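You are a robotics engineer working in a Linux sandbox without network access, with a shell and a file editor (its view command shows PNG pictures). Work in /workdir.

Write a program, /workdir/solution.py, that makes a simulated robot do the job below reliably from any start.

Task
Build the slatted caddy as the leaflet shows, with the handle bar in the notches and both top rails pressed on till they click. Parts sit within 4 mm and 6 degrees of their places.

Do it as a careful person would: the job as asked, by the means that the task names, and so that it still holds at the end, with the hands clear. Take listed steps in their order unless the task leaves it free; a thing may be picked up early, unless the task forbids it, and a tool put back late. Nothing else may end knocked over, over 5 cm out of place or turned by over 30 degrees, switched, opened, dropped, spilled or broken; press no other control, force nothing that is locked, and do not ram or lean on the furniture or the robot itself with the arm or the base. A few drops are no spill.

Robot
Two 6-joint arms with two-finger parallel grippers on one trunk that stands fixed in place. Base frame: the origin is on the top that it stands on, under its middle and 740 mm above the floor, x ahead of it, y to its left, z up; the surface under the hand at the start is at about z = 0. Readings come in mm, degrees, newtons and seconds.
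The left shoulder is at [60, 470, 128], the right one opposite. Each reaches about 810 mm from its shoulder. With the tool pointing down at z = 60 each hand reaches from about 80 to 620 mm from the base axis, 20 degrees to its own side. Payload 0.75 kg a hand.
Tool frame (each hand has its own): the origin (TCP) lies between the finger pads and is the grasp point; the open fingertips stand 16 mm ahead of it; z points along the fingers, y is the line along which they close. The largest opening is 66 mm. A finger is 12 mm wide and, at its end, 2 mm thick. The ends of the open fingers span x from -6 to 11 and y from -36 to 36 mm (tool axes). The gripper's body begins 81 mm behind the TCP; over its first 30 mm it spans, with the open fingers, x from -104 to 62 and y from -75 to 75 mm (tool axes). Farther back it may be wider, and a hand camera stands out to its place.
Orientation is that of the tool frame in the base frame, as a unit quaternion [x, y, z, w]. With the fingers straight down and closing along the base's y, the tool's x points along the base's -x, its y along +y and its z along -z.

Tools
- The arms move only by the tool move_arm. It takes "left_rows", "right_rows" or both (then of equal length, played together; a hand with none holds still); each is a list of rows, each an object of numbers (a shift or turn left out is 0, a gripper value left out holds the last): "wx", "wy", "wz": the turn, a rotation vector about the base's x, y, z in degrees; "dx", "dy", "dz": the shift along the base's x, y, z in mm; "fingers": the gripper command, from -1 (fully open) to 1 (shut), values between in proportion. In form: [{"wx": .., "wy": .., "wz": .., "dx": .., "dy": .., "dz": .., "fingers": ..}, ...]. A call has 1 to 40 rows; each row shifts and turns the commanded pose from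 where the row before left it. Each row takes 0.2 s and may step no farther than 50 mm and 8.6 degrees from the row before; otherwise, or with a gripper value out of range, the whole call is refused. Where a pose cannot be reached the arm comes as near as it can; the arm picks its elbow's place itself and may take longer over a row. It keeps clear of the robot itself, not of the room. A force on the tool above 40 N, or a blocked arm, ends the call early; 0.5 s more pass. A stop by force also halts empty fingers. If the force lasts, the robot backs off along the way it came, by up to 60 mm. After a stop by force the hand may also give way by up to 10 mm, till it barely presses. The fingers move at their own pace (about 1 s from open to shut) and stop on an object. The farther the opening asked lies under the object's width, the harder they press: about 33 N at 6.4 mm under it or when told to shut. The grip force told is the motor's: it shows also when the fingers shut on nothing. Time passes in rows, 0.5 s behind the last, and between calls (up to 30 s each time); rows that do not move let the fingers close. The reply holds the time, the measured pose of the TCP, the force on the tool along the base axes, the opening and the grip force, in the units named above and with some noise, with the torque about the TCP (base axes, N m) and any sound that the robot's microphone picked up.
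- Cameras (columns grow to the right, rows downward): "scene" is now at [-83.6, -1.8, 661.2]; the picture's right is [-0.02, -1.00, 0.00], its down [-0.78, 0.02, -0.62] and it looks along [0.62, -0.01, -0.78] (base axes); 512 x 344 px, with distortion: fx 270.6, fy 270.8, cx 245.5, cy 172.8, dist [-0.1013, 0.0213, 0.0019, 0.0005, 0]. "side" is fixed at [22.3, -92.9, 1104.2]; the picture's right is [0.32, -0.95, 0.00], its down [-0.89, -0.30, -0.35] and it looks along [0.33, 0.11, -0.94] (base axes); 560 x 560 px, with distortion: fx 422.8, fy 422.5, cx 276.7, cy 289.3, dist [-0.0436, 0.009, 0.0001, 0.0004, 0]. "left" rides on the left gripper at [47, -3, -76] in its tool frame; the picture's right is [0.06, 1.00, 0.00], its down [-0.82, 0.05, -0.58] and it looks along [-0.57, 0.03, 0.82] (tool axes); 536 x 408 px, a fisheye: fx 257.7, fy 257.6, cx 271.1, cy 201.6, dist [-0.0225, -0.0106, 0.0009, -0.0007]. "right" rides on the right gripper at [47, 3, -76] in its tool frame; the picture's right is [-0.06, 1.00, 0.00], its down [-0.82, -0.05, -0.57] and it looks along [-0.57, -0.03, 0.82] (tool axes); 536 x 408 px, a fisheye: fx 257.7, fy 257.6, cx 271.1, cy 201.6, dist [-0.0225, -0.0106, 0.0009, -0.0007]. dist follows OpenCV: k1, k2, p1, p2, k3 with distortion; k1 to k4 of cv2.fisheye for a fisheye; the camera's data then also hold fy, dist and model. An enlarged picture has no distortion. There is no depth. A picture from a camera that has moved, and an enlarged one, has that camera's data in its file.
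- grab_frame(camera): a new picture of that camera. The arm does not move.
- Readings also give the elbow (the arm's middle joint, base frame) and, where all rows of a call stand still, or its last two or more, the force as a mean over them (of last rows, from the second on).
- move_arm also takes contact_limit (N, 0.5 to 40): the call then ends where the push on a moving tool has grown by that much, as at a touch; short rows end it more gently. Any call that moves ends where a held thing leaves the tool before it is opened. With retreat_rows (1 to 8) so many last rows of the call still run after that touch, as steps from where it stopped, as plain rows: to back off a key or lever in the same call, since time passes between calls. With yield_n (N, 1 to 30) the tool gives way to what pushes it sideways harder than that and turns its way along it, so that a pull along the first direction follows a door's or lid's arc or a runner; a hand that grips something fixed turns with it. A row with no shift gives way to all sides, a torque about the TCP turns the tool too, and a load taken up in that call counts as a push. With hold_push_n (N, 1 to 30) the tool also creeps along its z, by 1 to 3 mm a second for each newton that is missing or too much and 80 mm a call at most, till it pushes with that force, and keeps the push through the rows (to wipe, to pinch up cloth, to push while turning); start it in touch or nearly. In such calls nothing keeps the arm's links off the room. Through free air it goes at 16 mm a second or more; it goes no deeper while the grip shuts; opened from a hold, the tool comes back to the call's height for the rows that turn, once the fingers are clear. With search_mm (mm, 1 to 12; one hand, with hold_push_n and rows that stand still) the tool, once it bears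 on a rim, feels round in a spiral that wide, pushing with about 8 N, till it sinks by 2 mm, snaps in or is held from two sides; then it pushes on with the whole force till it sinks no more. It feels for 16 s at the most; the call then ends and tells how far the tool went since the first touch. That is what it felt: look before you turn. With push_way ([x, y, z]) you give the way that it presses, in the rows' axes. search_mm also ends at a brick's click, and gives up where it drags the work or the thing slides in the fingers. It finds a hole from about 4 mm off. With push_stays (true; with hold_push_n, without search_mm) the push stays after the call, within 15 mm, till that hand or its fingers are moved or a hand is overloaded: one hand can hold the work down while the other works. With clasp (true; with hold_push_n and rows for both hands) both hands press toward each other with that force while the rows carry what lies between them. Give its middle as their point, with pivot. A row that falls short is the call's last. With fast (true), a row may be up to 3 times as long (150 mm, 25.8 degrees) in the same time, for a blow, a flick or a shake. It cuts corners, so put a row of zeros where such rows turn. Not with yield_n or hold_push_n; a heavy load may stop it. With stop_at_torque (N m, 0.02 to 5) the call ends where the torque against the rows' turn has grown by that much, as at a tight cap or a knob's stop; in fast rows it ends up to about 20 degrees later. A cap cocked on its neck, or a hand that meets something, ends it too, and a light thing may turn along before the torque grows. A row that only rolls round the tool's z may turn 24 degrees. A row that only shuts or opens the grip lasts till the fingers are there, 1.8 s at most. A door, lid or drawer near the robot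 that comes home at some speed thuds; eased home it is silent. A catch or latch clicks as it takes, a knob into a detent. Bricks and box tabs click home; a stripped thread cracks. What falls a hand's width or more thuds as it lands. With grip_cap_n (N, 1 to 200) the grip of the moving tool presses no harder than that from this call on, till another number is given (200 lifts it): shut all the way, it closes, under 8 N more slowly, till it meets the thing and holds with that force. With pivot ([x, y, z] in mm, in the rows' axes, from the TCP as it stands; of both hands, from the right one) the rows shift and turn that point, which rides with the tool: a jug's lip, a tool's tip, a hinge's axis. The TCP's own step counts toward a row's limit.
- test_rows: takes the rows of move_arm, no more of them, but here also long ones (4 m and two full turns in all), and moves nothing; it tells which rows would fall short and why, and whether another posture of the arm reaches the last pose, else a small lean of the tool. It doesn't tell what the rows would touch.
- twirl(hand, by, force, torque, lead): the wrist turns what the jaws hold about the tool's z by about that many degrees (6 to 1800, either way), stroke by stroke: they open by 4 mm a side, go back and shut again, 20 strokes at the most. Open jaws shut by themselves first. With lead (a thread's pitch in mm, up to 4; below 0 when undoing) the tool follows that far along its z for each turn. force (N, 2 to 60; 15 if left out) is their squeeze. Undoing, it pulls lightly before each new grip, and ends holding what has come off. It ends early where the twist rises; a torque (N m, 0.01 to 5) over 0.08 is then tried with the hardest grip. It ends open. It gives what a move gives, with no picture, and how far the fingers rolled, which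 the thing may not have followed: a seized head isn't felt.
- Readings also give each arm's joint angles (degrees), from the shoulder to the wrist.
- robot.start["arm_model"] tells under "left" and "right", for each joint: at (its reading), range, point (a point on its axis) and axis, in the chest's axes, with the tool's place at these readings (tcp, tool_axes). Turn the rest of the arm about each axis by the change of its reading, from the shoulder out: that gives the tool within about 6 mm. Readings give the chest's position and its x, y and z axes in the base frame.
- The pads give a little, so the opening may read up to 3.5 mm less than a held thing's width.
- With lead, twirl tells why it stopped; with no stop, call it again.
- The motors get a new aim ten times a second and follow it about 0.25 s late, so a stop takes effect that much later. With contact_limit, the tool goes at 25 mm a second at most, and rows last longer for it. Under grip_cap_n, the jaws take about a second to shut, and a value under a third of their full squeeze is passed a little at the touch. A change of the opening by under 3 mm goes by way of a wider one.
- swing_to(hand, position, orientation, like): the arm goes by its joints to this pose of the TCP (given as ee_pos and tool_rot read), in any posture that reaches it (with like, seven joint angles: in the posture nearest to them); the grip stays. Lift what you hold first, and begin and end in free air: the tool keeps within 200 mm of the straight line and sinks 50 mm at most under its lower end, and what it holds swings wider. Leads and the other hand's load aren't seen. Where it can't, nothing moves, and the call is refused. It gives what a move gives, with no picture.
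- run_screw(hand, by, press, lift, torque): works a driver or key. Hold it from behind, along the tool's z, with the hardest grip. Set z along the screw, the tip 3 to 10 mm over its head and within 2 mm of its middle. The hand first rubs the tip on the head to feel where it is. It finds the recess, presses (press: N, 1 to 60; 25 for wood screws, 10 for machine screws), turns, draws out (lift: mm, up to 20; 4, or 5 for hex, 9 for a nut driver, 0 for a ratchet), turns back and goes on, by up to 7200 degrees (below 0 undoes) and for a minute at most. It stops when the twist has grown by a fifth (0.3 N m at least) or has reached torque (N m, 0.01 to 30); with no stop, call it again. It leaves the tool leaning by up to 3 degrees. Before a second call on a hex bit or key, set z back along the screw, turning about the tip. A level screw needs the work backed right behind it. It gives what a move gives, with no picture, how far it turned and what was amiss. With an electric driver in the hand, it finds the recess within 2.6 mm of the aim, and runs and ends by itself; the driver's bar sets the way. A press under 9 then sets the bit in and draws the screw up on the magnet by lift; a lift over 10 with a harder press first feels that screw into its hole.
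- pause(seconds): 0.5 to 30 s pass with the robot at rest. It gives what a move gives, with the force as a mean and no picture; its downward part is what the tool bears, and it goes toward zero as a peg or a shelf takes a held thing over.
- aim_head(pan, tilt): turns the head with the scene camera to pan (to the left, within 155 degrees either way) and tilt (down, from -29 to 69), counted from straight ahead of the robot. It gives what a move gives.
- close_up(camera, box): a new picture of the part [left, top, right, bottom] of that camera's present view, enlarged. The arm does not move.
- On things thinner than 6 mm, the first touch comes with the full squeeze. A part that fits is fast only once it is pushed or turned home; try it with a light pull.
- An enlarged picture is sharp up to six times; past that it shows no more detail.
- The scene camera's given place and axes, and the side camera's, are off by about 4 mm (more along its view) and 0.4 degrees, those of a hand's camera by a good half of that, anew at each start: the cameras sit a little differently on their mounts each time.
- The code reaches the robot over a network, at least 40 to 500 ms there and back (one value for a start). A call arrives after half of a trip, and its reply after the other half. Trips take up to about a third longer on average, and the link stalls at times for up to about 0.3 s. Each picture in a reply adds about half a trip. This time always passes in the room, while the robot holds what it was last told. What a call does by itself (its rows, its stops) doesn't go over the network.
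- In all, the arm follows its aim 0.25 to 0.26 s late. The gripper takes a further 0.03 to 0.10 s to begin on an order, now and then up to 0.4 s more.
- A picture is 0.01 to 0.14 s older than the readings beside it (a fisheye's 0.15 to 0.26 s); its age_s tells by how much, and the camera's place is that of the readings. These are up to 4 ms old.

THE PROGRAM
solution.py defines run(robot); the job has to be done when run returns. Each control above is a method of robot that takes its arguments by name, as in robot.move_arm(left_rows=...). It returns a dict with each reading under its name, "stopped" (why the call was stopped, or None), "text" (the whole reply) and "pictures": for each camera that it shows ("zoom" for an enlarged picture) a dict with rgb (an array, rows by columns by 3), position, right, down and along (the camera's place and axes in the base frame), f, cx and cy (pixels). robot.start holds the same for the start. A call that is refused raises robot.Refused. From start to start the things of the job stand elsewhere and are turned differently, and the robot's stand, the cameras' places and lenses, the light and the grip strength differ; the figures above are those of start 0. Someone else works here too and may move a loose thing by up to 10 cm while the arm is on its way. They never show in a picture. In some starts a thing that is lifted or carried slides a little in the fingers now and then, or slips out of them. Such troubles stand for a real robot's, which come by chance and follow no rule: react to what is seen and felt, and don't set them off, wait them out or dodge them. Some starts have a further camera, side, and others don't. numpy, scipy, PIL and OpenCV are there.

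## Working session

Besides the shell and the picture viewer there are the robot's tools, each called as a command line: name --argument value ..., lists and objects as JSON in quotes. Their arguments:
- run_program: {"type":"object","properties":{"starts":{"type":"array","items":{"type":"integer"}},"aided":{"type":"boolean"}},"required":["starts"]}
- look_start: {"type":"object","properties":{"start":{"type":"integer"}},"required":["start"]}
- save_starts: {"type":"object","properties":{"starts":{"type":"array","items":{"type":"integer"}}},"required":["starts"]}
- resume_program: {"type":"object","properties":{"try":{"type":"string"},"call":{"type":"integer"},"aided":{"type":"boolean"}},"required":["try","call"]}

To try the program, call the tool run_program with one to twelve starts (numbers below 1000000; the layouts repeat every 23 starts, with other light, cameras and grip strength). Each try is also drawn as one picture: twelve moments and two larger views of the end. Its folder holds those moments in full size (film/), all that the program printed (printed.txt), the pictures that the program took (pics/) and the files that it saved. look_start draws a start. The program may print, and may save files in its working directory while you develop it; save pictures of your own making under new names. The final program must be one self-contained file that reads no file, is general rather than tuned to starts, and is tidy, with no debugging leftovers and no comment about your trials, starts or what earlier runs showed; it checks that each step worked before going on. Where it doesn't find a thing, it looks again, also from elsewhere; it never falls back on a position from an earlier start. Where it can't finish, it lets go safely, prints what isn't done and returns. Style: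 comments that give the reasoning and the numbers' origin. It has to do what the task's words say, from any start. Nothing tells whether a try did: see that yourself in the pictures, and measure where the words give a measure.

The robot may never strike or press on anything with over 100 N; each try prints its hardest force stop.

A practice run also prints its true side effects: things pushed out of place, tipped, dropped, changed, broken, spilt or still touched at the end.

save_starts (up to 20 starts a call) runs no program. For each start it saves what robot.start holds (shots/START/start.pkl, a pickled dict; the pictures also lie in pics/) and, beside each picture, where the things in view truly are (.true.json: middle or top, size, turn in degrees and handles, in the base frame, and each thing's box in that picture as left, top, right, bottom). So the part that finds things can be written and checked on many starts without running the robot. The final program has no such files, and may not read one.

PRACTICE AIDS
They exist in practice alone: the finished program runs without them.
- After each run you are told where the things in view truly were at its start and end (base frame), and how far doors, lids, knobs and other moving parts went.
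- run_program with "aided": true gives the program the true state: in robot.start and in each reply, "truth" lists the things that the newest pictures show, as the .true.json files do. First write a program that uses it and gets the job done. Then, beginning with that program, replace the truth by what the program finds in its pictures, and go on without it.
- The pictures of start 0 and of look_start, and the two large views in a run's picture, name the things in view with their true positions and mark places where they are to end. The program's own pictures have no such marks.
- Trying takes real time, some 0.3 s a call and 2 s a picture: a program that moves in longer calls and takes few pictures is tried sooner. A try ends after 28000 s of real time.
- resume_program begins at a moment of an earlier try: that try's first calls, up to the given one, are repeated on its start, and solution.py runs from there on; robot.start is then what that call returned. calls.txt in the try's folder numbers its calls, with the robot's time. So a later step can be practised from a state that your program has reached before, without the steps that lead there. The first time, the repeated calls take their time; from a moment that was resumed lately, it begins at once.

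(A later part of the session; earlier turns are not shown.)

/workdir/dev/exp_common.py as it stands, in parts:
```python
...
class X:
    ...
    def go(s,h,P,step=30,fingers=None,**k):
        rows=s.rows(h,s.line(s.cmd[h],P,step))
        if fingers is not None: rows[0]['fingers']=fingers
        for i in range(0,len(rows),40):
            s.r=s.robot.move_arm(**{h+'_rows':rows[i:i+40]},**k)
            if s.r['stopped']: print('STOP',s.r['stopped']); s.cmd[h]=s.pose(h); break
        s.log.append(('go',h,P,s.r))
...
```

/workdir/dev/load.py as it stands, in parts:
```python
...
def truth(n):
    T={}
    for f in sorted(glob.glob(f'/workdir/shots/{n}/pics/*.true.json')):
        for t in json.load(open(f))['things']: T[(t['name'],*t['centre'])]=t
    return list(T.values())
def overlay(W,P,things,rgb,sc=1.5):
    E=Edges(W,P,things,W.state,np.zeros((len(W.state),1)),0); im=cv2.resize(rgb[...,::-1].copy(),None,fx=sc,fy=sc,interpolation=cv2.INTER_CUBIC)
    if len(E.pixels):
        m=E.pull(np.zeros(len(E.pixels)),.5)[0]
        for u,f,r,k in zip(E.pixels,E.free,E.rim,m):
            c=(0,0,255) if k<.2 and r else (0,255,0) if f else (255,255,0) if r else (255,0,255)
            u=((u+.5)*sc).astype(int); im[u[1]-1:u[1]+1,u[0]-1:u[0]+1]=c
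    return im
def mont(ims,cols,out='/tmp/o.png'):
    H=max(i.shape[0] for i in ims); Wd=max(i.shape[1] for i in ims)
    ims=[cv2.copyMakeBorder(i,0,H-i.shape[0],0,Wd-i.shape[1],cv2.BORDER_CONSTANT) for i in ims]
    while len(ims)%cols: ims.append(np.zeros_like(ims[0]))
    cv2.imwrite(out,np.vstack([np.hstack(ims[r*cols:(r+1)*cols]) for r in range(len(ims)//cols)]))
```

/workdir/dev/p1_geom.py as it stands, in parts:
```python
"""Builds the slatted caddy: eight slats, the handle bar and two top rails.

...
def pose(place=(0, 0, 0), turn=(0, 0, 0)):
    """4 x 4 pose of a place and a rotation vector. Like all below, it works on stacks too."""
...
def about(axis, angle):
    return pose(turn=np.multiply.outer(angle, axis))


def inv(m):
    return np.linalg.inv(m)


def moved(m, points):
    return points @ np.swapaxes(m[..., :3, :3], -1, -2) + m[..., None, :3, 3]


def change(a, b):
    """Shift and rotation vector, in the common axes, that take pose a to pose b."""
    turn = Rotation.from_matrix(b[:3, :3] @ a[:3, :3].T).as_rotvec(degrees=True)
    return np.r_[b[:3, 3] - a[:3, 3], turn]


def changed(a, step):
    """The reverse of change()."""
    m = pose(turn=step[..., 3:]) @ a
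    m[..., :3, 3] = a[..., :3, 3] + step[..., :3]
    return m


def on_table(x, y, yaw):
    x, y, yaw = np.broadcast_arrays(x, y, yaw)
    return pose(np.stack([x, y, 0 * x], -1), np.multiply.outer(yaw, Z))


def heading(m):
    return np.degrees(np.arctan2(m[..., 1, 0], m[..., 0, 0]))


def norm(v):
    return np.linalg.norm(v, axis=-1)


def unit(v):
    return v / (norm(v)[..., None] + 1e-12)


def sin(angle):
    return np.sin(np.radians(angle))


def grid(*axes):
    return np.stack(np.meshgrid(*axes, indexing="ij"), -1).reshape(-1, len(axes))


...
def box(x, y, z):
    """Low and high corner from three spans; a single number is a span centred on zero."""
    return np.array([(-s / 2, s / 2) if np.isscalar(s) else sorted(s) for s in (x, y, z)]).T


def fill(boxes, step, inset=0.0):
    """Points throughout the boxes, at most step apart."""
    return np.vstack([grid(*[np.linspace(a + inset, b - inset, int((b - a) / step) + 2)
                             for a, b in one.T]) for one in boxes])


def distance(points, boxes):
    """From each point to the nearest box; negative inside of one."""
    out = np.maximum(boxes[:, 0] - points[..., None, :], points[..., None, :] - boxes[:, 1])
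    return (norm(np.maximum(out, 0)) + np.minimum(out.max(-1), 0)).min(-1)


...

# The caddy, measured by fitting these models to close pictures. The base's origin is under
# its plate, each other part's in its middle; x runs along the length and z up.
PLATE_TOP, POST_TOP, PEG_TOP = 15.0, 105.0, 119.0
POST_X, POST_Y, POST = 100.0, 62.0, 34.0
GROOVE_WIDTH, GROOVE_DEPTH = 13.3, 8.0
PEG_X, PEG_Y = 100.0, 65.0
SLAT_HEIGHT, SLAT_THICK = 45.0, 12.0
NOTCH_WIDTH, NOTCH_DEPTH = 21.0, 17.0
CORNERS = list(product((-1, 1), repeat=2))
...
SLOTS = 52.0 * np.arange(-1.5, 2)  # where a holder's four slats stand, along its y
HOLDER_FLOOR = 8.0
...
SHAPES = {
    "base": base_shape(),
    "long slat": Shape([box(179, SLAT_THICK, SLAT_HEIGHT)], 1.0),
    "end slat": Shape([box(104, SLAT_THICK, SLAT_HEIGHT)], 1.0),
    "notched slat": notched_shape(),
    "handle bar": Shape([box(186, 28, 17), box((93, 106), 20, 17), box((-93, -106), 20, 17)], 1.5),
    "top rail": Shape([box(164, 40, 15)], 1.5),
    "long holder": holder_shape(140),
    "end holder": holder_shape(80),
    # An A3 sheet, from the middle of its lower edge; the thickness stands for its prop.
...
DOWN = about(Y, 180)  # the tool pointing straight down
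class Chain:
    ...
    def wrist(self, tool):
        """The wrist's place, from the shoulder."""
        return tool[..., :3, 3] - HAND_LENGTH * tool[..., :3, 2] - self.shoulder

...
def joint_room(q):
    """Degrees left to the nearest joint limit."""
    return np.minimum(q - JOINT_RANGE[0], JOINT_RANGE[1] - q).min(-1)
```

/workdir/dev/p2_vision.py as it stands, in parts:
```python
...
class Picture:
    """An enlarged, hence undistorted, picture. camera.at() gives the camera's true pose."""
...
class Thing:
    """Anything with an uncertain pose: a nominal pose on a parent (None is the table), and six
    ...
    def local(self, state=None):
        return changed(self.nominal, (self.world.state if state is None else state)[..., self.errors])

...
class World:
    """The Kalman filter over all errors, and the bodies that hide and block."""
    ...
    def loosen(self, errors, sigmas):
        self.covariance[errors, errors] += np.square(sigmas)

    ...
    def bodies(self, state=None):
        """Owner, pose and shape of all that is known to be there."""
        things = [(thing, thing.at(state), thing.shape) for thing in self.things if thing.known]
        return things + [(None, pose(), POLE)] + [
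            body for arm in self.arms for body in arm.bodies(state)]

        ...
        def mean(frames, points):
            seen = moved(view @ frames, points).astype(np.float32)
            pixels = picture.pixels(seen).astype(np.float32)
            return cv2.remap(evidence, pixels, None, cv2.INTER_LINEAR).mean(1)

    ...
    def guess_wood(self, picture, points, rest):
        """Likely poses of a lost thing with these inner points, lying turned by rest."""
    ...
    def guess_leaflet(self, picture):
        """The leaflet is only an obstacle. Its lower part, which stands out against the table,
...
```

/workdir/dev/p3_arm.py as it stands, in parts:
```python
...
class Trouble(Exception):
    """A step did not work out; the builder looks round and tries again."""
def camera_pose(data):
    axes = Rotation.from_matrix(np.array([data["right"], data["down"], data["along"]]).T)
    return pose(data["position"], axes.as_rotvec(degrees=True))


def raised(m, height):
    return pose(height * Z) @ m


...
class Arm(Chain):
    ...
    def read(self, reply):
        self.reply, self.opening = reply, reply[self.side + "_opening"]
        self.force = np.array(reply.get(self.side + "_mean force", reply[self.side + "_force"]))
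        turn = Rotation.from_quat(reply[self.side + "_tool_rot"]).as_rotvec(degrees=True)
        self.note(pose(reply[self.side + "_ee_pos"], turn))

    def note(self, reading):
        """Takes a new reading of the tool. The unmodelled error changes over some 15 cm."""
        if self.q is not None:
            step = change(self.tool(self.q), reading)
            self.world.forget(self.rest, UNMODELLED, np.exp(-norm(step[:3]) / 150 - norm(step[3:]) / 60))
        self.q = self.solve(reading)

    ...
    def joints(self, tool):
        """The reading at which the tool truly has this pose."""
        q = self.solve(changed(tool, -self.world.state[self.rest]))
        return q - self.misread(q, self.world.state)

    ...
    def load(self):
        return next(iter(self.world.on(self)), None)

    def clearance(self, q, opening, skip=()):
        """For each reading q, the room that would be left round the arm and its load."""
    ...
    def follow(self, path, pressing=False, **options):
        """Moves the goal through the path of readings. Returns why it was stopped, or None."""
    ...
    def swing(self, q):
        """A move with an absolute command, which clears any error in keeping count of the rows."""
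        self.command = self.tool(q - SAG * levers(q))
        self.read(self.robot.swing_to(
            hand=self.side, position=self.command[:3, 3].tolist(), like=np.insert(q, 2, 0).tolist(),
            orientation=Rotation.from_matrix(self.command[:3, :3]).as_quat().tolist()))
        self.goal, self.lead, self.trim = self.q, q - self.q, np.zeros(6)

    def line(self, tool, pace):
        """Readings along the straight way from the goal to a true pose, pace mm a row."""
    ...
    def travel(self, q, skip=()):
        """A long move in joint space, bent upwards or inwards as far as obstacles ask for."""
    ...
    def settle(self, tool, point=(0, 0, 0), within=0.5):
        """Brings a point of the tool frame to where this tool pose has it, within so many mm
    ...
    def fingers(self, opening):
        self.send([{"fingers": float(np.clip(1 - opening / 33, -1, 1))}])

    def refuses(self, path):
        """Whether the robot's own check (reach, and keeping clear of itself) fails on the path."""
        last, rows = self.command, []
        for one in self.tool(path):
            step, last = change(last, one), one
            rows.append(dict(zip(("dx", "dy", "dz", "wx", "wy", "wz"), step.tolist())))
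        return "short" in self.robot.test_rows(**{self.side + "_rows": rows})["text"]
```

View /tmp/o.png

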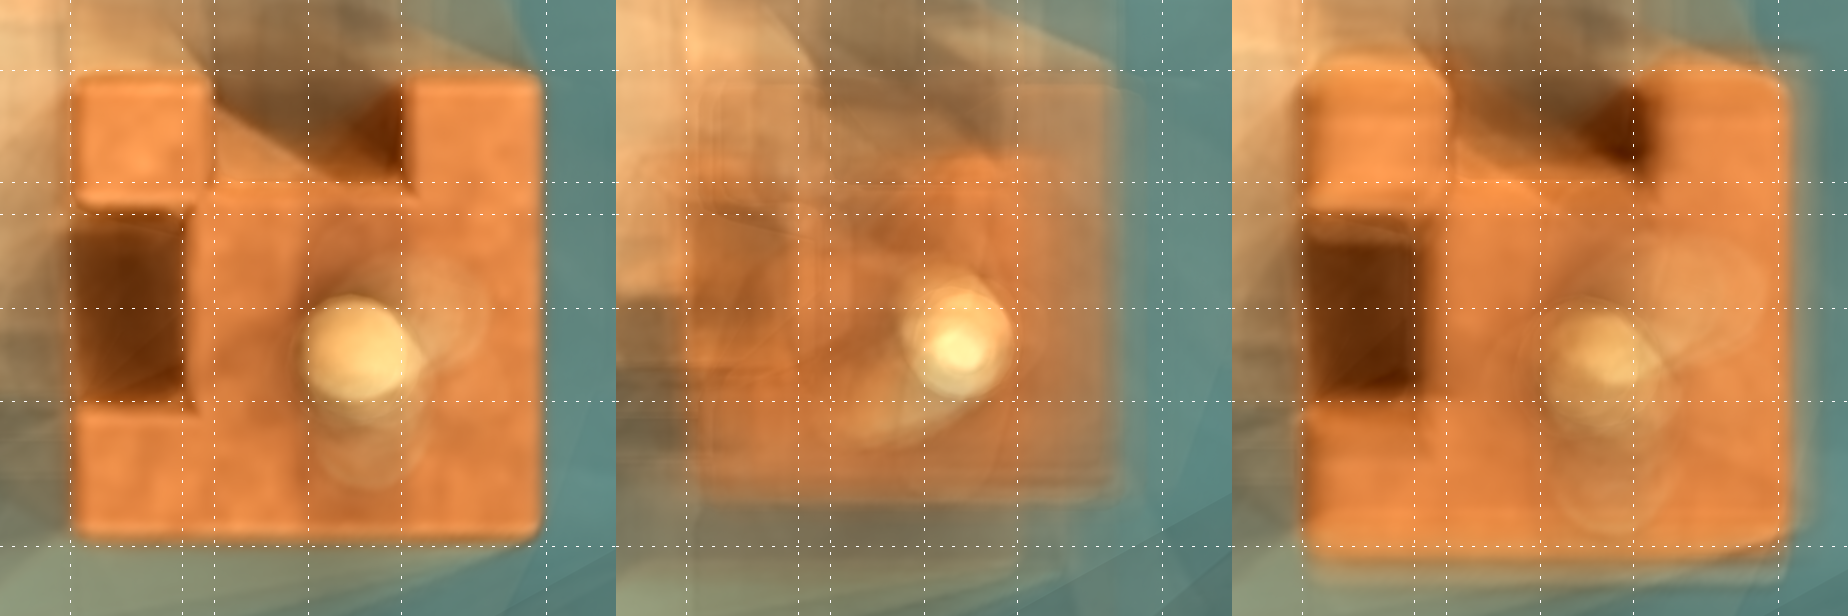

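```bash
cd /workdir && df -h . | tail -1 && sed -i 's/PEG_X, PEG_Y = 100.0, 65.0/PEG_X, PEG_Y = 103.0, 65.0/' dev/p1_geom.py && cat > dev/p4_job.py <<'E'


# --------------------------------------------------------------------------------- planning

class Seat:
    """A part's place on the base. mouth is how far above it the part first meets the caddy."""

    def __init__(self, step, kind, x, y, foot, first_touch):
        self.step, self.kind, self.mouth, self.part = step, kind, first_touch - foot, None
        self.place = pose((x, y, foot + SHAPES[kind].size[2] / 2), 90 * Z if x else 0 * Z)


def leaflet_seats():
    """The leaflet's steps 2 to 7; step 1 is the base itself."""
    upper, notch = PLATE_TOP + SLAT_HEIGHT, POST_TOP - NOTCH_DEPTH
    rows = [(2, "long slat", 0, POST_Y, PLATE_TOP, POST_TOP),
            (3, "end slat", POST_X, 0, PLATE_TOP, POST_TOP),
            (4, "long slat", 0, POST_Y, upper, POST_TOP),
            (5, "notched slat", POST_X, 0, upper, POST_TOP),
            (6, "handle bar", 0, 0, notch, POST_TOP),
            (7, "top rail", PEG_X, 0, POST_TOP, PEG_TOP)]
    return [Seat(step, kind, s * x, s * y, foot, touch) for step, kind, x, y, foot, touch in rows
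            for s in ((-1, 1) if x or y else (1,))]


# Where along each part to grip it, best first. Off its middle, the hand's camera (47 mm to
# the tool's +x) looks straight down on the nearer end.
GRIP_SPOTS = {"long slat": (35, 20, 48, 5), "end slat": (0, 8, -8), "notched slat": (22, -22),
              "handle bar": (50, 30, 70, 0), "top rail": (20, 0, 38)}
FINGERTIP = 16.0
APPROACH = 35.0  # height over the mouth from which the hand first looks
UNREACHABLE = 100.0


def symmetries(kind):
    """Turns after which a part is the same."""
    turns = [pose(), about(Z, 180)]
    return turns if kind == "notched slat" else turns + [about(X, 180), about(Y, 180)]


def grips(kind):
    """Cost and tool pose, in the part's frame, of the grips with which it can be put in.
    A tilt along the part lengthens the reach."""
    top = SHAPES[kind].size[2] / 2
    for (rank, spot), tilt in product(enumerate(GRIP_SPOTS[kind]), (0, -12, 12, -24, 24)):
        tip = FINGERTIP * sin(90 - tilt) + 8 * abs(sin(tilt))
        height = max(top - 10, tip + 3 - top)  # the fingertips end 3 mm short of the underside
        yield 0.5 * rank + (tilt / 12) ** 2, pose((spot, 0, height)) @ about(X, 180) @ about(Y, tilt)


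def strain(wrist):
    """Cost of a wrist place, from the shoulder. The arm is 606 long when straight, and grows
    shaky on the way there; close to its own foot the hand gets in the arm's way."""
    far, near = norm(wrist) - 545, 260 - norm(wrist[..., :2])
    return np.where(far > 47, UNREACHABLE, (far.clip(0) / 25) ** 2 + (near.clip(0) / 50) ** 2)


def effort(arm, tool, lift):
    """Cost of reaching a tool pose and the pose that much above it."""
    tools = np.array([tool, raised(tool, lift)])
    if tool[2, 2] > -0.5 or joint_room(arm.joints(tools)).min() < 7:
        return UNREACHABLE
    return strain(arm.wrist(tools)).max()


def open_for(width):
    """An opening that leaves room for an error of 6 mm."""
    return min(width + 12, 66)


# --------------------------------------------------------------------------------- building

HAND_VIEW = [110, 0, 430, 260]  # the part of a hand's picture that holds the work
HEAD_VIEWS = [(0, 58), (-30, 62), (30, 62)]  # the first one takes in the whole table
# Spreads in mm and degrees: x, y, z and the turns about them.
GUESSED = [7, 7, 0.3, 0.1, 0.1, 3]  # a thing on the table, as the search gives it
NUDGED = [0.7, 0.7, 0, 0, 0, 0.3]  # what the base may have shifted between two looks
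IN_SLOT = [1.5, 0.5, 0.2, 1.5, 0.1, 0.3]
IN_HAND = [2.5, 0.4, 2.5, 0.4, 2.5, 0.4]  # the pads fix y and the turns about x and z
SLID = [1.0, 0.1, 1.0, 0.1, 1.2, 0.1]
SEATED = [0.7, 0.7, 0.3, 0.3, 0.3, 0.3]
SURE = 0.8  # true matches bear out nine tenths of the rims or more, false ones two thirds


class Builder:

    def __init__(self, robot):
        self.robot, self.world = robot, World()
        self.arms = [Arm(robot, self.world, side) for side in ("left", "right")]
        self.head = Thing(self.world, "camera")
        self.lens = {key: robot.start["pictures"]["scene"][key] for key in ("f", "cx", "cy", "dist")}
        self.frame = np.array(robot.start["pictures"]["scene"]["rgb"].shape[1::-1])
        self.head.put(None, pose(), [4, 4, 4, 0.4, 0.4, 0.4])
        self.head_view = None
        self.seats = leaflet_seats()
        self.leaflet, self.base = self.world.add("leaflet"), self.world.add("base")
        self.holders, self.parts = [], []
        for kind, slats in [("long holder", 4 * ["long slat"]),
                            ("end holder", 2 * ["notched slat"] + 2 * ["end slat"])]:
            self.holders.append(self.world.add(kind))
            for slat, y in zip(slats, SLOTS):
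                self.parts.append(self.world.add(slat))
                self.parts[-1].put(self.holders[-1], pose((0, y, HOLDER_FLOOR + SLAT_HEIGHT / 2)), IN_SLOT)
        self.parts += [self.world.add(kind) for kind in ("top rail", "top rail", "handle bar")]
        self.calibrated = []

    # ---- looking

    def turn_head(self, view):
        if view != self.head_view:
            self.robot.aim_head(pan=view[0], tilt=view[1])
            self.head_view = view
            self.world.loosen(self.head.errors, [1, 1, 1, 0.1, 0.1, 0.1])

    def scene_picture(self, things=()):
        """From the head: a close-up of the things, or the whole view."""
        low, high = np.zeros(2), self.frame - 1.0
        if things:
            corners = np.vstack([moved(one.at(), grid(*one.shape.hull.T)) for one in things])
            seen = moved(inv(self.head.at()), corners)
            flat = seen[:, :2] / seen[:, 2:]
            flat *= 1 + self.lens["dist"][0] * norm(flat)[:, None] ** 2
            pixels = flat * self.lens["f"] + (self.lens["cx"], self.lens["cy"])
            middle = np.clip((pixels.min(0) + pixels.max(0)) / 2, 20, high - 20)
            half = np.maximum(np.ptp(pixels, axis=0) / 2 + 10, self.frame / 12)
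            low, high = np.maximum(middle - half, low), np.minimum(middle + half, high)
        data = self.robot.close_up(camera="scene", box=[*low.tolist(), *high.tolist()])["pictures"]["zoom"]
        self.head.nominal = camera_pose(data)
        return Picture(data, self.head)

    def hand_picture(self, arm, view=HAND_VIEW):
        data = self.robot.close_up(camera=arm.side, box=view)["pictures"]["zoom"]
        arm.note(camera_pose(data) @ inv(arm.camera.nominal))  # the arm creeps after a move
        return Picture(data, arm.camera)

    def find(self, thing, picture):
        """Looks for a lost thing all over a picture, and tries the best guesses up close."""
        if thing is self.leaflet:
            thing.put(None, next(self.world.guess_leaflet(picture), None), np.zeros(6))
            return thing.known
        thing.put(None, pose(), GUESSED)
        group = self.world.group(thing)
        if not group:
            thing.nominal = None
            return False
        points = np.vstack([moved(one.at(), np.r_[one.shape.points - 2.5 * sum(one.shape.faces),
                                                  fill(one.shape.boxes[:1], 20, 4)]) for one in group])
        points = points[::len(points) // 150 + 1]
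        thing.nominal = None
        rest = pose(-thing.shape.hull[0, 2] * Z)
        for _, guess in zip(range(5), self.world.guess_wood(picture, points, rest)):
            # Only the end holder's contents tell its two ways round apart.
            guesses = [guess, guess @ about(Z, 180)][:1 + (thing.kind == "end holder")]
            thing.put(None, guess, GUESSED)
            if self.world.fit(picture, group, least=2) > 0.6:
                close = self.scene_picture(group) if picture.camera is self.head else picture
                supports = []
                for one in guesses:
                    thing.put(None, one, GUESSED)
                    supports.append(self.world.fit(close, group, least=2))
                thing.put(None, guesses[np.argmax(supports)], GUESSED)
                if self.world.fit(close, group, SURE) >= SURE:
                    return True
            thing.nominal = None
        return False

    def lost(self):
        """What is needed but not placed, big things first: they explain most of a picture."""
        full = [one for one in self.holders if any(part.parent is one for part in self.parts)]
        return [one for one in (self.leaflet, self.base, *full, *self.parts)
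                if one.parent is None and not one.known]

    def survey(self):
        """With the hands out of the way: checks that all is where it was, and finds the rest."""
        self.turn_head(HEAD_VIEWS[0])
        for thing in self.world.on(None):
            group = self.world.group(thing)
            if group:
                self.world.loosen(thing.errors, [3, 3, 0, 0, 0, 1.5])
                if self.world.fit(self.scene_picture(group), group, SURE) < SURE:
                    thing.nominal = None
        for view in HEAD_VIEWS:
            if self.lost():
                self.turn_head(view)
                picture = self.scene_picture()
                for thing in self.lost():
                    self.find(thing, picture)
        self.turn_head(HEAD_VIEWS[0])
        self.scene_picture()
        debug("survey", [(t.kind, t.at()[:3, 3].round().tolist(), round(heading(t.at()))) for t in self.world.on(None)], "lost", [t.kind for t in self.lost()])  #D

    def calibrate(self, arm):
        """An arm's first look goes to the base, which can't be mistaken for anything else;
        the arm's error may at first be half of the slats' spacing."""
        if arm in self.calibrated:
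            return
        towards = self.base.at()[:2, 3] - arm.shoulder[:2]
        for reach, height in (min(norm(towards) - 40, 440), 260), (min(norm(towards), 490), 200):
            place = np.r_[arm.shoulder[:2] + reach * unit(towards), height]
            arm.travel(arm.joints(pose(place, np.degrees(np.arctan2(*towards[::-1])) * Z) @ DOWN))
            if self.world.fit(self.hand_picture(arm), self.world.group(self.base), SURE) >= SURE:
                self.calibrated.append(arm)
                return
        raise Trouble(f"the {arm.side} hand does not see the base")

    def see(self, arm, thing):
        """A look with the hand's camera at a thing that is to be gripped."""
        root = thing.parent or thing
        self.world.loosen(root.errors, NUDGED)
        if self.world.fit(self.hand_picture(arm), self.world.group(root), SURE) < SURE:
            raise Trouble(f"the {thing.kind} is not where it was")

    def watch(self, arm, both=True):
        """Measures the held part against the caddy. The hand's camera tells best how it lies
        sideways, the head's how high it is and how it tilts."""
        part, caddy = arm.load, self.world.group(self.base)
        self.world.loosen(part.errors, SLID)
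        self.world.loosen(self.base.errors, NUDGED)
        picture = self.hand_picture(arm)
        if self.world.fit(picture, caddy, 0.7) < 0.7:
            raise Trouble("the base is not where it was")
        self.world.fit(picture, [part])
        if both:
            picture = self.scene_picture([self.base, part])
            self.world.fit(picture, caddy, 0.7)
            self.world.fit(picture, [part])

    # ---- choosing

    def open_seats(self):
        return [seat for seat in self.seats if seat.part is None]

    def spare(self, kind):
        """Parts of a kind that are not built in; in a holder, the nearest to the robot first."""
        used = [seat.part for seat in self.seats]
        parts = [one for one in self.parts if one.kind == kind and one.known and one not in used]
        return sorted(parts, key=lambda one: one.at()[0, 3])

    def is_clear(self, arm, tool, opening, skip=(), room=1.5):
        """Whether the hand can come straight down to this pose."""
        path = arm.joints(np.array([raised(tool, height) for height in (60, 30, 12, 0)]))
        if arm.clearance(path, opening, [*skip, *self.arms]).min() < room:
            return False
        # Near its own foot or the trunk, the robot has limits of its own.
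        risky = norm(arm.wrist(tool)[:2]) < 300 or norm(tool[:2, 3]) < 190
        return not (risky and arm.refuses(np.r_[[PARK], path]))

    def ways_in(self, arm, kind, grip):
        """Cost, seat and the part's pose on the base, for each way to put in a part so gripped."""
        seats = self.open_seats()
        for seat, turn in product(seats, symmetries(kind)):
            tool = self.base.at() @ seat.place @ turn @ grip
            if seat.step == seats[0].step and tool[2, 2] < -0.8:
                yield effort(arm, tool, seat.mouth + APPROACH), seat, seat.place @ turn

    def plan(self, part):
        """The easiest way for one hand to take a part and put it in: arm, grip, seat, place."""
        ways, opening = [], open_for(part.shape.size[1])
        held = part.parent in self.arms
        for arm in [part.parent] if held else self.arms:
            options = [(0, inv(part.local()))] if held else [
                (cost + effort(arm, part.at() @ turn @ grip, 55), turn @ grip)
                for (cost, grip), turn in product(grips(part.kind), symmetries(part.kind))]
            ways += [(cost + more, arm, grip, seat, place) for cost, grip in options
                     if cost < UNREACHABLE for more, seat, place in self.ways_in(arm, part.kind, grip)
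                     if more < UNREACHABLE]
        for _, arm, grip, seat, place in sorted(ways, key=lambda way: way[0]):
            if held or (self.is_clear(arm, part.at() @ grip, opening, [part])
                        and self.is_clear(arm, self.base.at() @ place @ grip, opening, [part], 0)):
                return arm, grip, seat, place
        return None

    def awkwardness(self, frames):
        """For each pose of the base, the cost of reaching all seats that are still open."""
        total, taken = 0, []
        for seat in self.open_seats():
            part = next((one for one in self.spare(seat.kind) if one not in taken), None)
            if part is None:
                continue
            taken.append(part)
            best = np.full(len(frames), UNREACHABLE)
            for arm, (cost, grip) in product(self.arms, grips(seat.kind)):
                cost += min(effort(arm, part.at() @ turn @ grip, 55) for turn in symmetries(seat.kind))
                if cost < UNREACHABLE:
                    tools = raised(seat.place @ symmetries(seat.kind)[:2] @ grip, seat.mouth + APPROACH)
                    wrists = moved(frames, arm.wrist(tools) + arm.shoulder) - arm.shoulder
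                    best = np.minimum(best, cost + strain(wrists).min(1))
            total = total + np.minimum(best, 15)
        return total

    def base_room(self, frames):
        """The room round the base's plate in each of these poses."""
        plate = self.base.shape.boxes[0]
        rim = fill([box(plate[:, 0], plate[:, 1], (10, 10))], 12)
        rim = rim[(np.abs(rim) == plate[1]).any(1)]
        points, room = moved(frames, rim), np.full(frames.shape[:-2], 50.0)
        for owner, frame, shape in self.world.bodies():
            if owner not in (*self.arms, *self.world.group(self.base)):
                room = np.minimum(room, distance(moved(inv(frame), points), shape.hull[None]).min(-1))
        return room

    def better_place(self):
        """A step (see change) that slides the base to where the hands reach it better, or None."""
        now = self.base.at()
        shifts = grid(np.arange(-180, 61, 12), np.arange(-144, 145, 12), np.arange(-90, 91, 7.5))
        steps = np.insert(shifts, [2, 2, 2], 0, axis=1)
        frames = changed(now, steps)
        # Nearer than 165 mm, the hands would brush the trunk.
        cost = self.awkwardness(frames) + UNREACHABLE * (frames[:, 0, 3] < 165)
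        cost += norm(shifts[:, :2]) / 50 + np.abs(shifts[:, 2]) / 20
        order = np.argsort(cost)
        order = order[cost[order] < self.awkwardness(now[None])[0] - 5]  # worth the trouble
        shares = np.linspace(0.1, 1, 10)[:, None]
        wanted = np.minimum(self.base_room(now) - 1 + 10 * shares[:, 0], 12)
        for first in range(0, len(order), 200):
            some = steps[order[first:first + 200]]
            some = some[self.base_room(changed(now, some)) >= wanted[-1]]
            for step in some:
                if (self.base_room(changed(now, shares * step)) >= wanted).all():
                    return step
        return None

    # ---- handling

    def park(self, arm):
        if np.abs(arm.q - PARK).max() > 5:
            arm.travel(PARK)
            arm.swing(PARK)

    def take_turn(self, arm):
        """Only one arm works at a time."""
        for other in self.arms:
            if other is not arm:
                self.park(other)
        self.calibrate(arm)

    def close_on(self, arm, thing, grip, width):
        """Comes down on a thing, looking twice on the way, and shuts the fingers on it."""
        arm.fingers(open_for(width))
        # The last look is from where the fingertips are just over the thing.
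        corners = moved(thing.at(), grid(*thing.shape.hull.T))
        over = corners[:, 2].max() - (thing.at() @ grip)[2, 3] + FINGERTIP + 8
        arm.travel(arm.joints(raised(thing.at() @ grip, over + 35)))
        self.see(arm, thing)
        arm.go(raised(thing.at() @ grip, over))
        self.see(arm, thing)
        arm.settle(raised(thing.at() @ grip, over), within=1.0)
        arm.go(raised(thing.at() @ grip, 1), pace=5, contact_limit=10)
        arm.settle(thing.at() @ grip, within=1.2)
        debug("grip miss", change(grip, inv(thing.at()) @ arm.at()), arm.force)  #D
        arm.fingers(0)
        debug("opening", arm.opening, arm.force)  #D
        if not width - 4.5 < arm.opening < width + 2:  # the pads give by up to 3.5 mm
            raise Trouble(f"the fingers missed the {thing.kind}")

    def pick(self, arm, part, grip):
        self.close_on(arm, part, grip, abs(grip[:3, 1]) @ part.shape.size)
        # The pads centre the part and square it up; its place along them stays.
        off = change(inv(grip), inv(arm.at()) @ part.at())
        held = changed(inv(grip), off * (1, 0, 1, 0, 1, 0))
        part.put(arm, held, IN_HAND)
        arm.follow(arm.line(raised(arm.at(), 20), 4) , pressing=True)
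        arm.go(raised(arm.at(), 45))
        support = self.world.fit(self.hand_picture(arm), [part])
        debug("in hand", change(inv(grip), part.local()), arm.opening)  #D
        if support < 0.6:
            raise Trouble(f"the {part.kind} is not in the hand")

    def withdraw(self, arm, height=60):
        arm.follow(arm.line(raised(arm.at(), 15), 5), pressing=True)
        arm.go(raised(arm.at(), height - 15))

    def slide_base(self, step):
        """Drags the base by a post. It twists in the grip, so the head watches how it follows."""
        start, shares = self.base.at(), np.linspace(0, 1, 9)
        frames, ways = changed(start, shares[:, None] * step), []
        for arm, (sx, sy), yaw in product(self.arms, CORNERS, range(0, 360, 90)):
            grip = pose((sx * POST_X, sy * POST_Y, 75), yaw * Z) @ DOWN
            costs = np.array([effort(arm, frame @ grip, 70) for frame in frames])
            count = np.argmax(np.r_[costs, UNREACHABLE] >= UNREACHABLE)
            if count > 2:
                ways.append((costs[:count].mean() - 3 * count, arm, grip, count - 1))
        for _, arm, grip, last in sorted(ways, key=lambda way: way[0]):
            if all(self.is_clear(arm, frames[k] @ grip, open_for(POST), self.world.group(self.base) if k else [self.base])
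                   for k in (0, last // 2, last)):
                break
        else:
            raise Trouble("no hand can take hold of the base")
        debug("slide", step, arm.side, grip[:3, 3], last)  #D
        self.take_turn(arm)
        self.close_on(arm, self.base, grip, POST)
        for _ in range(8):
            left = change(self.base.at() @ grip, frames[last] @ grip)
            size = max(norm(left[:2]) / 70, abs(left[5]) / 25)
            debug("left", left, arm.force, arm.reply[arm.side + "_ft_torque"])  #D
            if size < 0.1:
                break
            ahead = changed(self.base.at(), change(self.base.at(), frames[last]) * (1, 1, 0, 0, 0, 1) / max(size, 1))
            before = arm.at()
            aim = changed(arm.tool(arm.goal), change(arm.tool(arm.q), before))
            stopped = arm.follow(arm.line(ahead @ inv(self.base.at()) @ aim, 8), pressing=True)
            guess = arm.at() @ inv(before) @ self.base.at()
            self.base.put(None, on_table(*guess[:2, 3], heading(guess)), [10, 10, 0.5, 0.2, 0.2, 5])
            caddy = self.world.group(self.base)
            if self.world.fit(self.scene_picture(caddy), caddy, SURE) < SURE or stopped:
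                break
        arm.fingers(66)
        self.withdraw(arm, 100)
        self.world.loosen(self.base.errors, [3, 3, 0, 0, 0, 1.5])
        self.see(arm, self.base)

    def insert(self, arm, seat, place):
        part = arm.load

        def tool(height):
            return self.base.at() @ raised(place, height) @ inv(part.local())

        def offset():
            """Of the part from its seat: along, across and up, and roll, pitch and yaw."""
            return change(pose(), inv(self.base.at() @ seat.place) @ part.at() @ inv(place) @ seat.place)

        def foot():
            return (part.local() @ inv(place) @ raised(place, -part.shape.size[2] / 2))[:3, 3]

        arm.travel(arm.joints(tool(seat.mouth + APPROACH)))
        self.watch(arm)
        debug("above", offset(), "mouth", seat.mouth)  #D
        half = part.shape.size[0] / 2
        for attempt in range(5):
            arm.go(tool(seat.mouth + 5), pace=6)
            for again in range(3):
                arm.settle(tool(seat.mouth + 4), foot(), 0.35)
                self.watch(arm, both=not again)
                off = offset()
                debug("hover", off, change(part.nominal, part.local()), arm.force)  #D
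                across = abs(off[1] + part.shape.size[2] / 2 * sin(off[3])) + abs(half * sin(off[5]))
                if across < 0.7 and abs(off[0] - part.shape.size[2] / 2 * sin(off[4])) < 0.8 and abs(off[4]) < 1:
                    break
            depth = min(9, seat.mouth)
            arm.follow(arm.line(raised(arm.at(), seat.mouth - depth - off[2]), 1.5), pressing=True)
            debug("pushed", offset(), arm.force)  #D
            self.watch(arm)
            off = offset()
            debug("entered?", off, change(part.nominal, part.local()))  #D
            if off[2] + abs(half * sin(off[4])) < seat.mouth - 3.5:
                break
            arm.follow(arm.line(raised(arm.at(), 8), 3), pressing=True)
        else:
            raise Trouble(f"the {part.kind} does not go in")
        stopped = arm.follow(arm.line(tool(-2), 4), pressing=True, contact_limit=12)
        debug("down", offset(), arm.force, stopped)  #D
        off = offset()
        arm.fingers(open_for(part.shape.size[1]))
        part.put(self.base, raised(place, max(off[2], 0) / 2), [1, 1, 2 + abs(off[2]), 1, 1, 0.5])
        seat.part = part
        self.withdraw(arm, max(60, 150 - arm.at()[2, 3]))
        caddy = [one for one in self.world.group(self.base) if one is not part]
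        for picture in self.hand_picture(arm), self.scene_picture([self.base]):
            self.world.fit(picture, caddy)
            self.world.fit(picture, [part])
        debug("SEATED", part.kind, offset())  #D

    def press(self, seat):
        pass

    def advance(self):
        """Builds in one more part."""
        kind = self.open_seats()[0].kind
        parts = self.spare(kind)
        if not self.base.known or not parts:
            raise Trouble(f"can't see the {kind if self.base.known else 'base'}")
        for _ in range(3):
            step = self.better_place() if len(self.open_seats()) == len(self.seats) else None
            if step is None:
                break
            self.slide_base(step)
        for part in parts:
            way = self.plan(part)
            if way:
                break
        else:
            raise Trouble(f"no hand can take the {kind} to its place")
        arm, grip, seat, place = way
        debug("PLAN", kind, arm.side, grip[:3, 3], grip[:3, 2], seat.place[:3, 3], arm.joints(self.base.at() @ place @ grip))  #D
        self.take_turn(arm)
        if part.parent is not arm:
            self.pick(arm, part, grip)
        self.insert(arm, seat, place)

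    def begin(self):
        for arm in self.arms:
            arm.swing(PARK)
        self.survey()

    def build(self):
        while self.open_seats():
            checkpoint(self)  #D
            self.advance()
        for arm in self.arms:
            self.park(arm)


def run(robot):
    builder = Builder(robot)
    builder.begin()
    builder.build()
E
cat > dev/wrap.py <<'E'

# ======================= development harness =======================
import pickle, os, io, time, traceback
np.set_printoptions(precision=1, suppress=True, linewidth=250)
_S = dict(calls=0, fits=0, t=0, log=None, pic=None)
def debug(*a):
    print(f"[{_S['calls']} {_S['t']:.0f}s]", *a, file=_S['log'], flush=True)
class _Pick(pickle.Pickler):
    def persistent_id(self, o):
        if isinstance(o, Shape): return 'shape:' + next(k for k, v in SHAPES.items() if v is o)
        if isinstance(o, _Robot): return 'robot'
        if isinstance(o, Picture): return None
    def reducer_override(self, o):
        if isinstance(o, type) and o.__name__ in ('Builder', 'World', 'Arm', 'Thing', 'Seat'): return (eval, (f'__import__("builtins")._ns["{o.__name__}"]',))
        return NotImplemented
def _load(f, robot=None, ns=None):
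    import builtins; builtins._ns = ns or globals()
    class U(pickle.Unpickler):
        def persistent_load(self, k): return robot if k == 'robot' else builtins._ns['SHAPES'][k[6:]]
    return U(open(f, 'rb')).load()
def checkpoint(b):
    _Pick(open(f"ck{_S['calls']}.pkl", 'wb')).dump(b); debug('checkpoint')
class _Robot:
    def __init__(s, r): s._r = r; s.start = r.start; s.Refused = r.Refused
    def __getattr__(s, name):
        def call(**k):
            _S['calls'] += 1; o = getattr(s._r, name)(**k); _S['t'] = o.get('time', _S['t'])
            extra = [l for l in o['text'].split('\n') if not l.startswith(('left_', 'right_', 'time', 'chest', 'head pan', 'left joints', 'right joints'))]
            if extra and name not in ('close_up', 'test_rows'): debug('TEXT', name, extra)
            if name == 'test_rows' and 'every row' not in o['text']: debug('test', o['text'][:150])
            if 'truth' in o: _S['truth'] = o.pop('truth')
            return o
        return call
_pinit = Picture.__init__
def _init(s, data, camera):
    _pinit(s, data, camera); s.meta = {k: v for k, v in data.items() if k != 'rgb'}; s.meta['call'] = _S['calls']
Picture.__init__ = _init
_fit = World.fit
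def _logfit(w, picture, things, *a, **k):
    _S['fits'] += 1; n = _S['fits']
    for arm in w.arms: arm.reply = {k: v for k, v in arm.reply.items() if k != 'pictures'}
    _Pick(open(f"fits/{n}.pkl", 'wb')).dump((w, picture.meta, picture.camera, things))
    b = inv(picture.camera.at()) @ things[0].at(); s = _fit(w, picture, things, *a, **k); c = change(b, inv(picture.camera.at()) @ things[0].at())
    debug(f"   fit{n} {picture.camera.parent.side if picture.camera.parent else 'scene'} {things[0].kind}x{len(things)} {s:.2f} d={norm(c[:3]):.1f}/{norm(c[3:]):.1f}"); return s
World.fit = _logfit
_run = run
def run(robot):
    os.makedirs('fits', exist_ok=True); _S['log'] = open('dbg.txt', 'w'); r = _Robot(robot); t0 = time.time()
    try:
        if RESUME:
            _S['calls'] = int(RESUME.split('ck')[-1][:-4]); _load(RESUME, r).build()
        else: _run(r)
    except Exception:
        debug(traceback.format_exc()); print(traceback.format_exc()[-400:])
    print('real %.0fs cpu %.0fs' % (time.time() - t0, time.process_time()))
E
cat > dev/build.py <<'E'
import glob, sys
src=''.join(open(f).read() for f in sorted(glob.glob('/workdir/dev/p[0-9]_*.py')))
if sys.argv[1:]==['final']: src=''.join(l for l in src.splitlines(True) if not l.rstrip().endswith('#D'))
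else: src+=open('/workdir/dev/wrap.py').read()+'RESUME=%r\n'%('/workdir/runs/'+sys.argv[1] if sys.argv[1:] else None)
compile(src,'s','exec'); open('/workdir/solution.py','w').write(src)
E
cat >> dev/load.py <<'E'
def debug(*a): print(*a)
def checkpoint(b): pass
def _load(f,robot=None):
    import builtins; builtins._ns=globals()
    class U(pickle.Unpickler):
        def persistent_load(self,k): return robot if k=='robot' else SHAPES[k[6:]]
    return U(open(f,'rb')).load()
def rundir(r): return r if os.path.isdir(r) else sorted(glob.glob(f'/workdir/runs/{r}*'))[0]
def loadfit(r,n):
    d=rundir(r); W,meta,cam,things=_load(f'{d}/fits/{n}.pkl'); meta['rgb']=cv2.imread(f"{d}/pics/{meta['call']:03d}_zoom.png")[...,::-1].copy()
    return W,Picture(meta,cam),things,meta['rgb']
E
cat > dev/fit.py <<'E'
# usage: fit.py run scale cols n n n ...  -> /tmp/o.png with refitted overlays (n:b = before fitting)
exec(open('/workdir/dev/load.py').read())
ims=[]
for a in sys.argv[4:]:
    r,n=a.split('/') if '/' in a else (sys.argv[1],a)
    W,P,things,rgb=loadfit(r,n.rstrip('b')); b=things[0].local()
    s=0 if n.endswith('b') else W.fit(P,things,0); print(n,things[0].kind,'%.2f'%s,change(b,things[0].local()))
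    im=overlay(W,P,things,rgb,float(sys.argv[2])); cv2.putText(im,a,(4,16),0,.6,(0,255,255),1); ims.append(im)
mont(ims,int(sys.argv[3]))
E
cat > /tmp/plan.py <<'E'
exec(open('/workdir/dev/load.py').read())
class R:
    def test_rows(s,**k): return {'text':'ok'}
def world(n):
    r=R(); r.start=pickle.load(open(f'/workdir/shots/{n}/start.pkl','rb')); b=Builder(r); T=truth(n); rails=[p for p in b.parts if p.kind=='top rail']
    for a in b.arms: a.q=a.goal=PARK.copy()
    for t in T:
        M=on_table(*t['centre'][:2],t['yaw']); z=np.zeros(6)
        if t['name']=='caddy base': b.base.put(None,M,z)
        if t['name']=='leaflet': b.leaflet.put(None,M@about(Z,90)@pose((-96,0,0),27*Y),z)
        if t['name']=='slat holder': b.holders[int(t['size'][0]<100)].put(None,M,z)
        if t['name']=='handle bar': b.parts[-1].put(None,raised(M,8.5),z)
        if t['name']=='top rail': rails.pop().put(None,raised(M,7.5)@about(Z,90),z)
    return b
if __name__=='__main__':
  for n in map(int,sys.argv[1:]):
    b=world(n); t0=time.time(); s=f'{n} {b.base.at()[:2,3]} {heading(b.base.at()):.0f} awk {b.awkwardness(b.base.at()[None])[0]:.0f}'
    for k in range(3):
        st=b.better_place()
        if st is None: break
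        b.base.put(None,changed(b.base.at(),st),np.zeros(6)); s+=f' >{st[[0,1,5]]} {b.awkwardness(b.base.at()[None])[0]:.0f}'
    s+=' %.0fs |'%(time.time()-t0)
    while b.open_seats():
        seat=b.open_seats()[0]; parts=b.spare(seat.kind); w=None
        for p in parts:
            w=b.plan(p)
            if w: break
        if w: arm,grip,seat,place=w; s+=f' {arm.side[0]}{abs(grip[0,3]):.0f}/{abs(np.degrees(np.arcsin(grip[0,2]))):.0f}'
        else: place=seat.place; s+=' XX'
        if parts: p.put(b.base,place,np.zeros(6))
        seat.part=p
    print(s,'%.0fs'%(time.time()-t0),flush=True)
E
(python /tmp/plan.py $(seq 0 11) > /tmp/o1.txt &  python /tmp/plan.py $(seq 12 22) > /tmp/o2.txt; wait); cat /tmp/o1.txt /tmp/o2.txt
```

```text
/dev/vda        252G  1.8G   80G   3% /
0 [249.  59.] 142 awk 21 >[-48. -36.  15.] 7 3s | l35/0 l35/0 r0/0 r0/12 l35/0 l35/0 r22/0 r22/0 l50/12 r20/0 r20/12 3s
1 [200. -48.] 175 awk 33 >[-12.  72.   0.] 6 3s | l35/0 l35/0 r0/12 XX l35/0 l35/0 r22/12 r22/0 l50/0 r20/12 XX 4s
2 [308. -45.] 29 awk 61 >[-84.   12.  -67.5] 7 3s | l35/0 l48/0 r0/0 r0/0 l35/0 l35/12 r22/0 r22/0 l50/0 r0/12 r20/0 3s
3 [285. -46.] -131 awk 78 >[-96.  -12.   67.5] 7 2s | l35/0 l48/0 r0/0 r0/0 l35/0 l35/12 r22/0 r22/0 l50/0 r20/12 r20/0 3s
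4 [270. -26.] 11 awk 40 >[-60.   36.  -37.5] 4 3s | l35/0 l35/0 r0/0 r0/12 l35/0 l35/0 r22/0 r22/0 l50/0 r20/12 r20/0 3s
5 [224. -31.] 157 awk 7 1s | l35/0 XX r0/0 r0/0 l35/0 l35/12 r22/0 r22/0 l50/0 r20/0 r20/0 3s
6 [215. -64.] 110 awk 6 1s | l35/0 l48/0 r0/0 r0/12 l35/12 l35/12 r22/0 r22/0 l50/0 r20/0 r20/0 2s
7 [277. -65.] -173 awk 49 >[-48.  36. -45.] 5 3s | l35/0 l35/0 r0/0 r0/0 l35/0 l35/12 r22/0 r22/0 l50/0 r20/0 r20/0 4s
8 [213. -52.] -24 awk 14 >[-12.  48.   0.] 4 3s | l35/0 l35/0 r0/0 r0/0 l35/0 l35/12 r22/0 r22/0 l50/0 r20/0 r20/0 4s
9 [248. -36.] 173 awk 34 >[-48.  12. -15.] 9 3s | l35/0 l5/12 r0/0 r0/0 l35/0 l35/12 r22/0 r22/0 l50/0 r20/0 r20/0 4s
10 [187. -56.] 106 awk 7 1s | l35/0 l35/0 r0/0 r0/0 l35/0 l35/0 r22/0 r22/0 l50/0 r20/0 r20/0 2s
11 [358.  -3.] 0 awk 44 >[-168.    12.    -7.5] 5 3s | l35/0 l35/0 r0/0 r0/12 l35/0 l35/12 r22/0 r22/12 l50/0 r20/0 XX 5s
12 [295. -19.] 78 awk 53 >[-96. -36.  45.] 5 3s | l35/0 l48/0 r0/0 r0/0 l35/0 l35/12 r22/0 r22/0 l50/0 r0/12 r20/0 3s
13 [215.   0.] -49 awk 8 1s | l35/0 l35/0 r0/0 r0/12 l35/0 l35/0 r22/0 r22/12 l50/0 r20/0 r20/12 2s
14 [235. -89.] 123 awk 12 >[-48.   24.   -7.5] 4 3s | l35/0 l48/0 r0/0 r0/0 l35/0 l35/12 r22/0 r22/0 l50/0 r20/0 r20/0 3s
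15 [196.  30.] 12 awk 13 >[-12.   0. -15.] 6 3s | l20/0 l35/0 r0/12 XX l35/0 l35/0 r22/12 r22/0 l50/0 r20/12 XX 4s
16 [213. -37.] 9 awk 15 >[-12.  36. -30.] 3 3s | l35/0 l35/0 r0/0 r0/0 l35/0 l35/12 r22/0 r22/0 r50/0 r20/0 r20/0 3s
17 [237. -35.] -42 awk 5 1s | l35/0 l48/0 r0/0 r0/0 l35/0 l35/12 r22/0 r22/0 l50/0 r20/0 r38/24 2s
18 [197. -47.] 6 awk 25 >[  0.   36.  -22.5] 6 3s | l35/0 l35/0 r0/0 r0/0 l35/0 l35/12 r22/0 r22/0 l50/0 r0/0 r20/0 4s
19 [263. -34.] -99 awk 49 >[-60. -12.  45.] 4 4s | l35/0 l48/0 r0/0 r0/0 l35/0 l35/12 r22/0 r22/0 l50/0 r20/0 r20/0 5s
20 [202.   8.] -79 awk 45 >[  0.  -60.   22.5] 5 3s | l35/0 l48/0 r0/0 r0/0 l35/0 l35/12 r22/0 r22/0 l50/0 r20/0 r20/0 4s
21 [338. -10.] -91 awk 52 >[-12.    0.   52.5] 10 3s | l35/0 l48/0 r8/0 r0/12 l35/0 l35/12 r22/0 r22/12 l50/0 r20/12 r20/12 5s
22 [ 255. -113.] 9 awk 33 >[-48.   60.  -22.5] 10 4s | l35/0 XX r0/0 r0/0 l35/0 r20/24 r22/0 r22/0 l50/0 r20/12 r20/0 6s
```

```bash
cd /workdir && python dev/build.py
```

```text
(no output)
```

run_program --starts '[13]'

```text
start 13: the program ran to its end; ended at 242 s after 152 calls; force stops 0; side effects: none; picture: runs/013_start13/film.png
truly, at the start (base frame, mm): caddy base middle [215.0, 0.0, 59.0], turned -49.0 degrees; long side slat middle [160.0, 310.0, 31.0], turned -114.0 degrees; plain end slat middle [309.0, -224.0, 31.0], turned -88.0 degrees; long side slat middle [207.0, 289.0, 31.0], turned -114.0 degrees; plain end slat middle [257.0, -225.0, 31.0], turned -88.0 degrees; long side slat middle [255.0, 268.0, 31.0], turned -114.0 degrees; notched end slat middle [205.0, -227.0, 31.0], turned -88.0 degrees; long side slat middle [303.0, 247.0, 31.0], turned -114.0 degrees; notched end slat middle [153.0, -228.0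, 31.0], turned -88.0 degrees; handle bar middle [497.0, 380.0, 9.0], turned 71.0 degrees; top rail middle [451.0, -323.0, 8.0], turned 7.0 degrees; top rail middle [301.0, -414.0, 8.0], turned -64.0 degrees; leaflet middle [541.0, 0.0, 133.0], turned -97.0 degrees; slat holder middle [231.0, -226.0, 10.0], turned -88.0 degrees; slat holder middle [231.0, 278.0, 10.0], turned -114.0 degrees
truly, at the end (base frame, mm): caddy base middle [215.0, 0.0, 59.0], turned -49.0 degrees; long side slat middle [262.0, 40.0, 39.0], turned 131.0 degrees; plain end slat middle [309.0, -224.0, 31.0], turned -88.0 degrees; long side slat middle [168.0, -42.0, 39.0], turned 131.0 degrees; plain end slat middle [280.0, -76.0, 39.0], turned -139.0 degrees; long side slat middle [255.0, 268.0, 31.0], turned -114.0 degrees; notched end slat middle [205.0, -227.0, 31.0], turned -88.0 degrees; long side slat middle [302.0, 247.0, 31.0], turned -114.0 degrees; notched end slat middle [153.0, -228.0, 31.0], turned -88.0 degrees; handle bar middle [497.0, 380.0, 9.0], turned 71.0 degrees; top rail middle [451.0, -323.0, 8.0], turned 7.0 degrees; top rail middle [301.0, -414.0, 8.0], turned -64.0 degrees; slat holder middle [231.0, -226.0, 10.0], turned -88.0 degrees; leaflet middle [541.0, 0.0, 133.0], turned -97.0 degrees; slat holder middle [231.0, 278.0, 10.0], turned -114.0 degrees
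 "solution.py", line 1352, in run
    else: _run(r)
          ~~~~^^^
  File "solution.py", line 1300, in run
    builder.build()
    ~~~~~~~~~~~~~^^
  File "solution.py", line 1292, in build
    self.advance()
    ~~~~~~~~~~~~^^
  File "solution.py", line 1276, in advance
    raise Trouble(f"no hand can take the {kind} to its place")
<run_path>.Trouble: no hand can take the end slat to its place

real 192s cpu 21s
```

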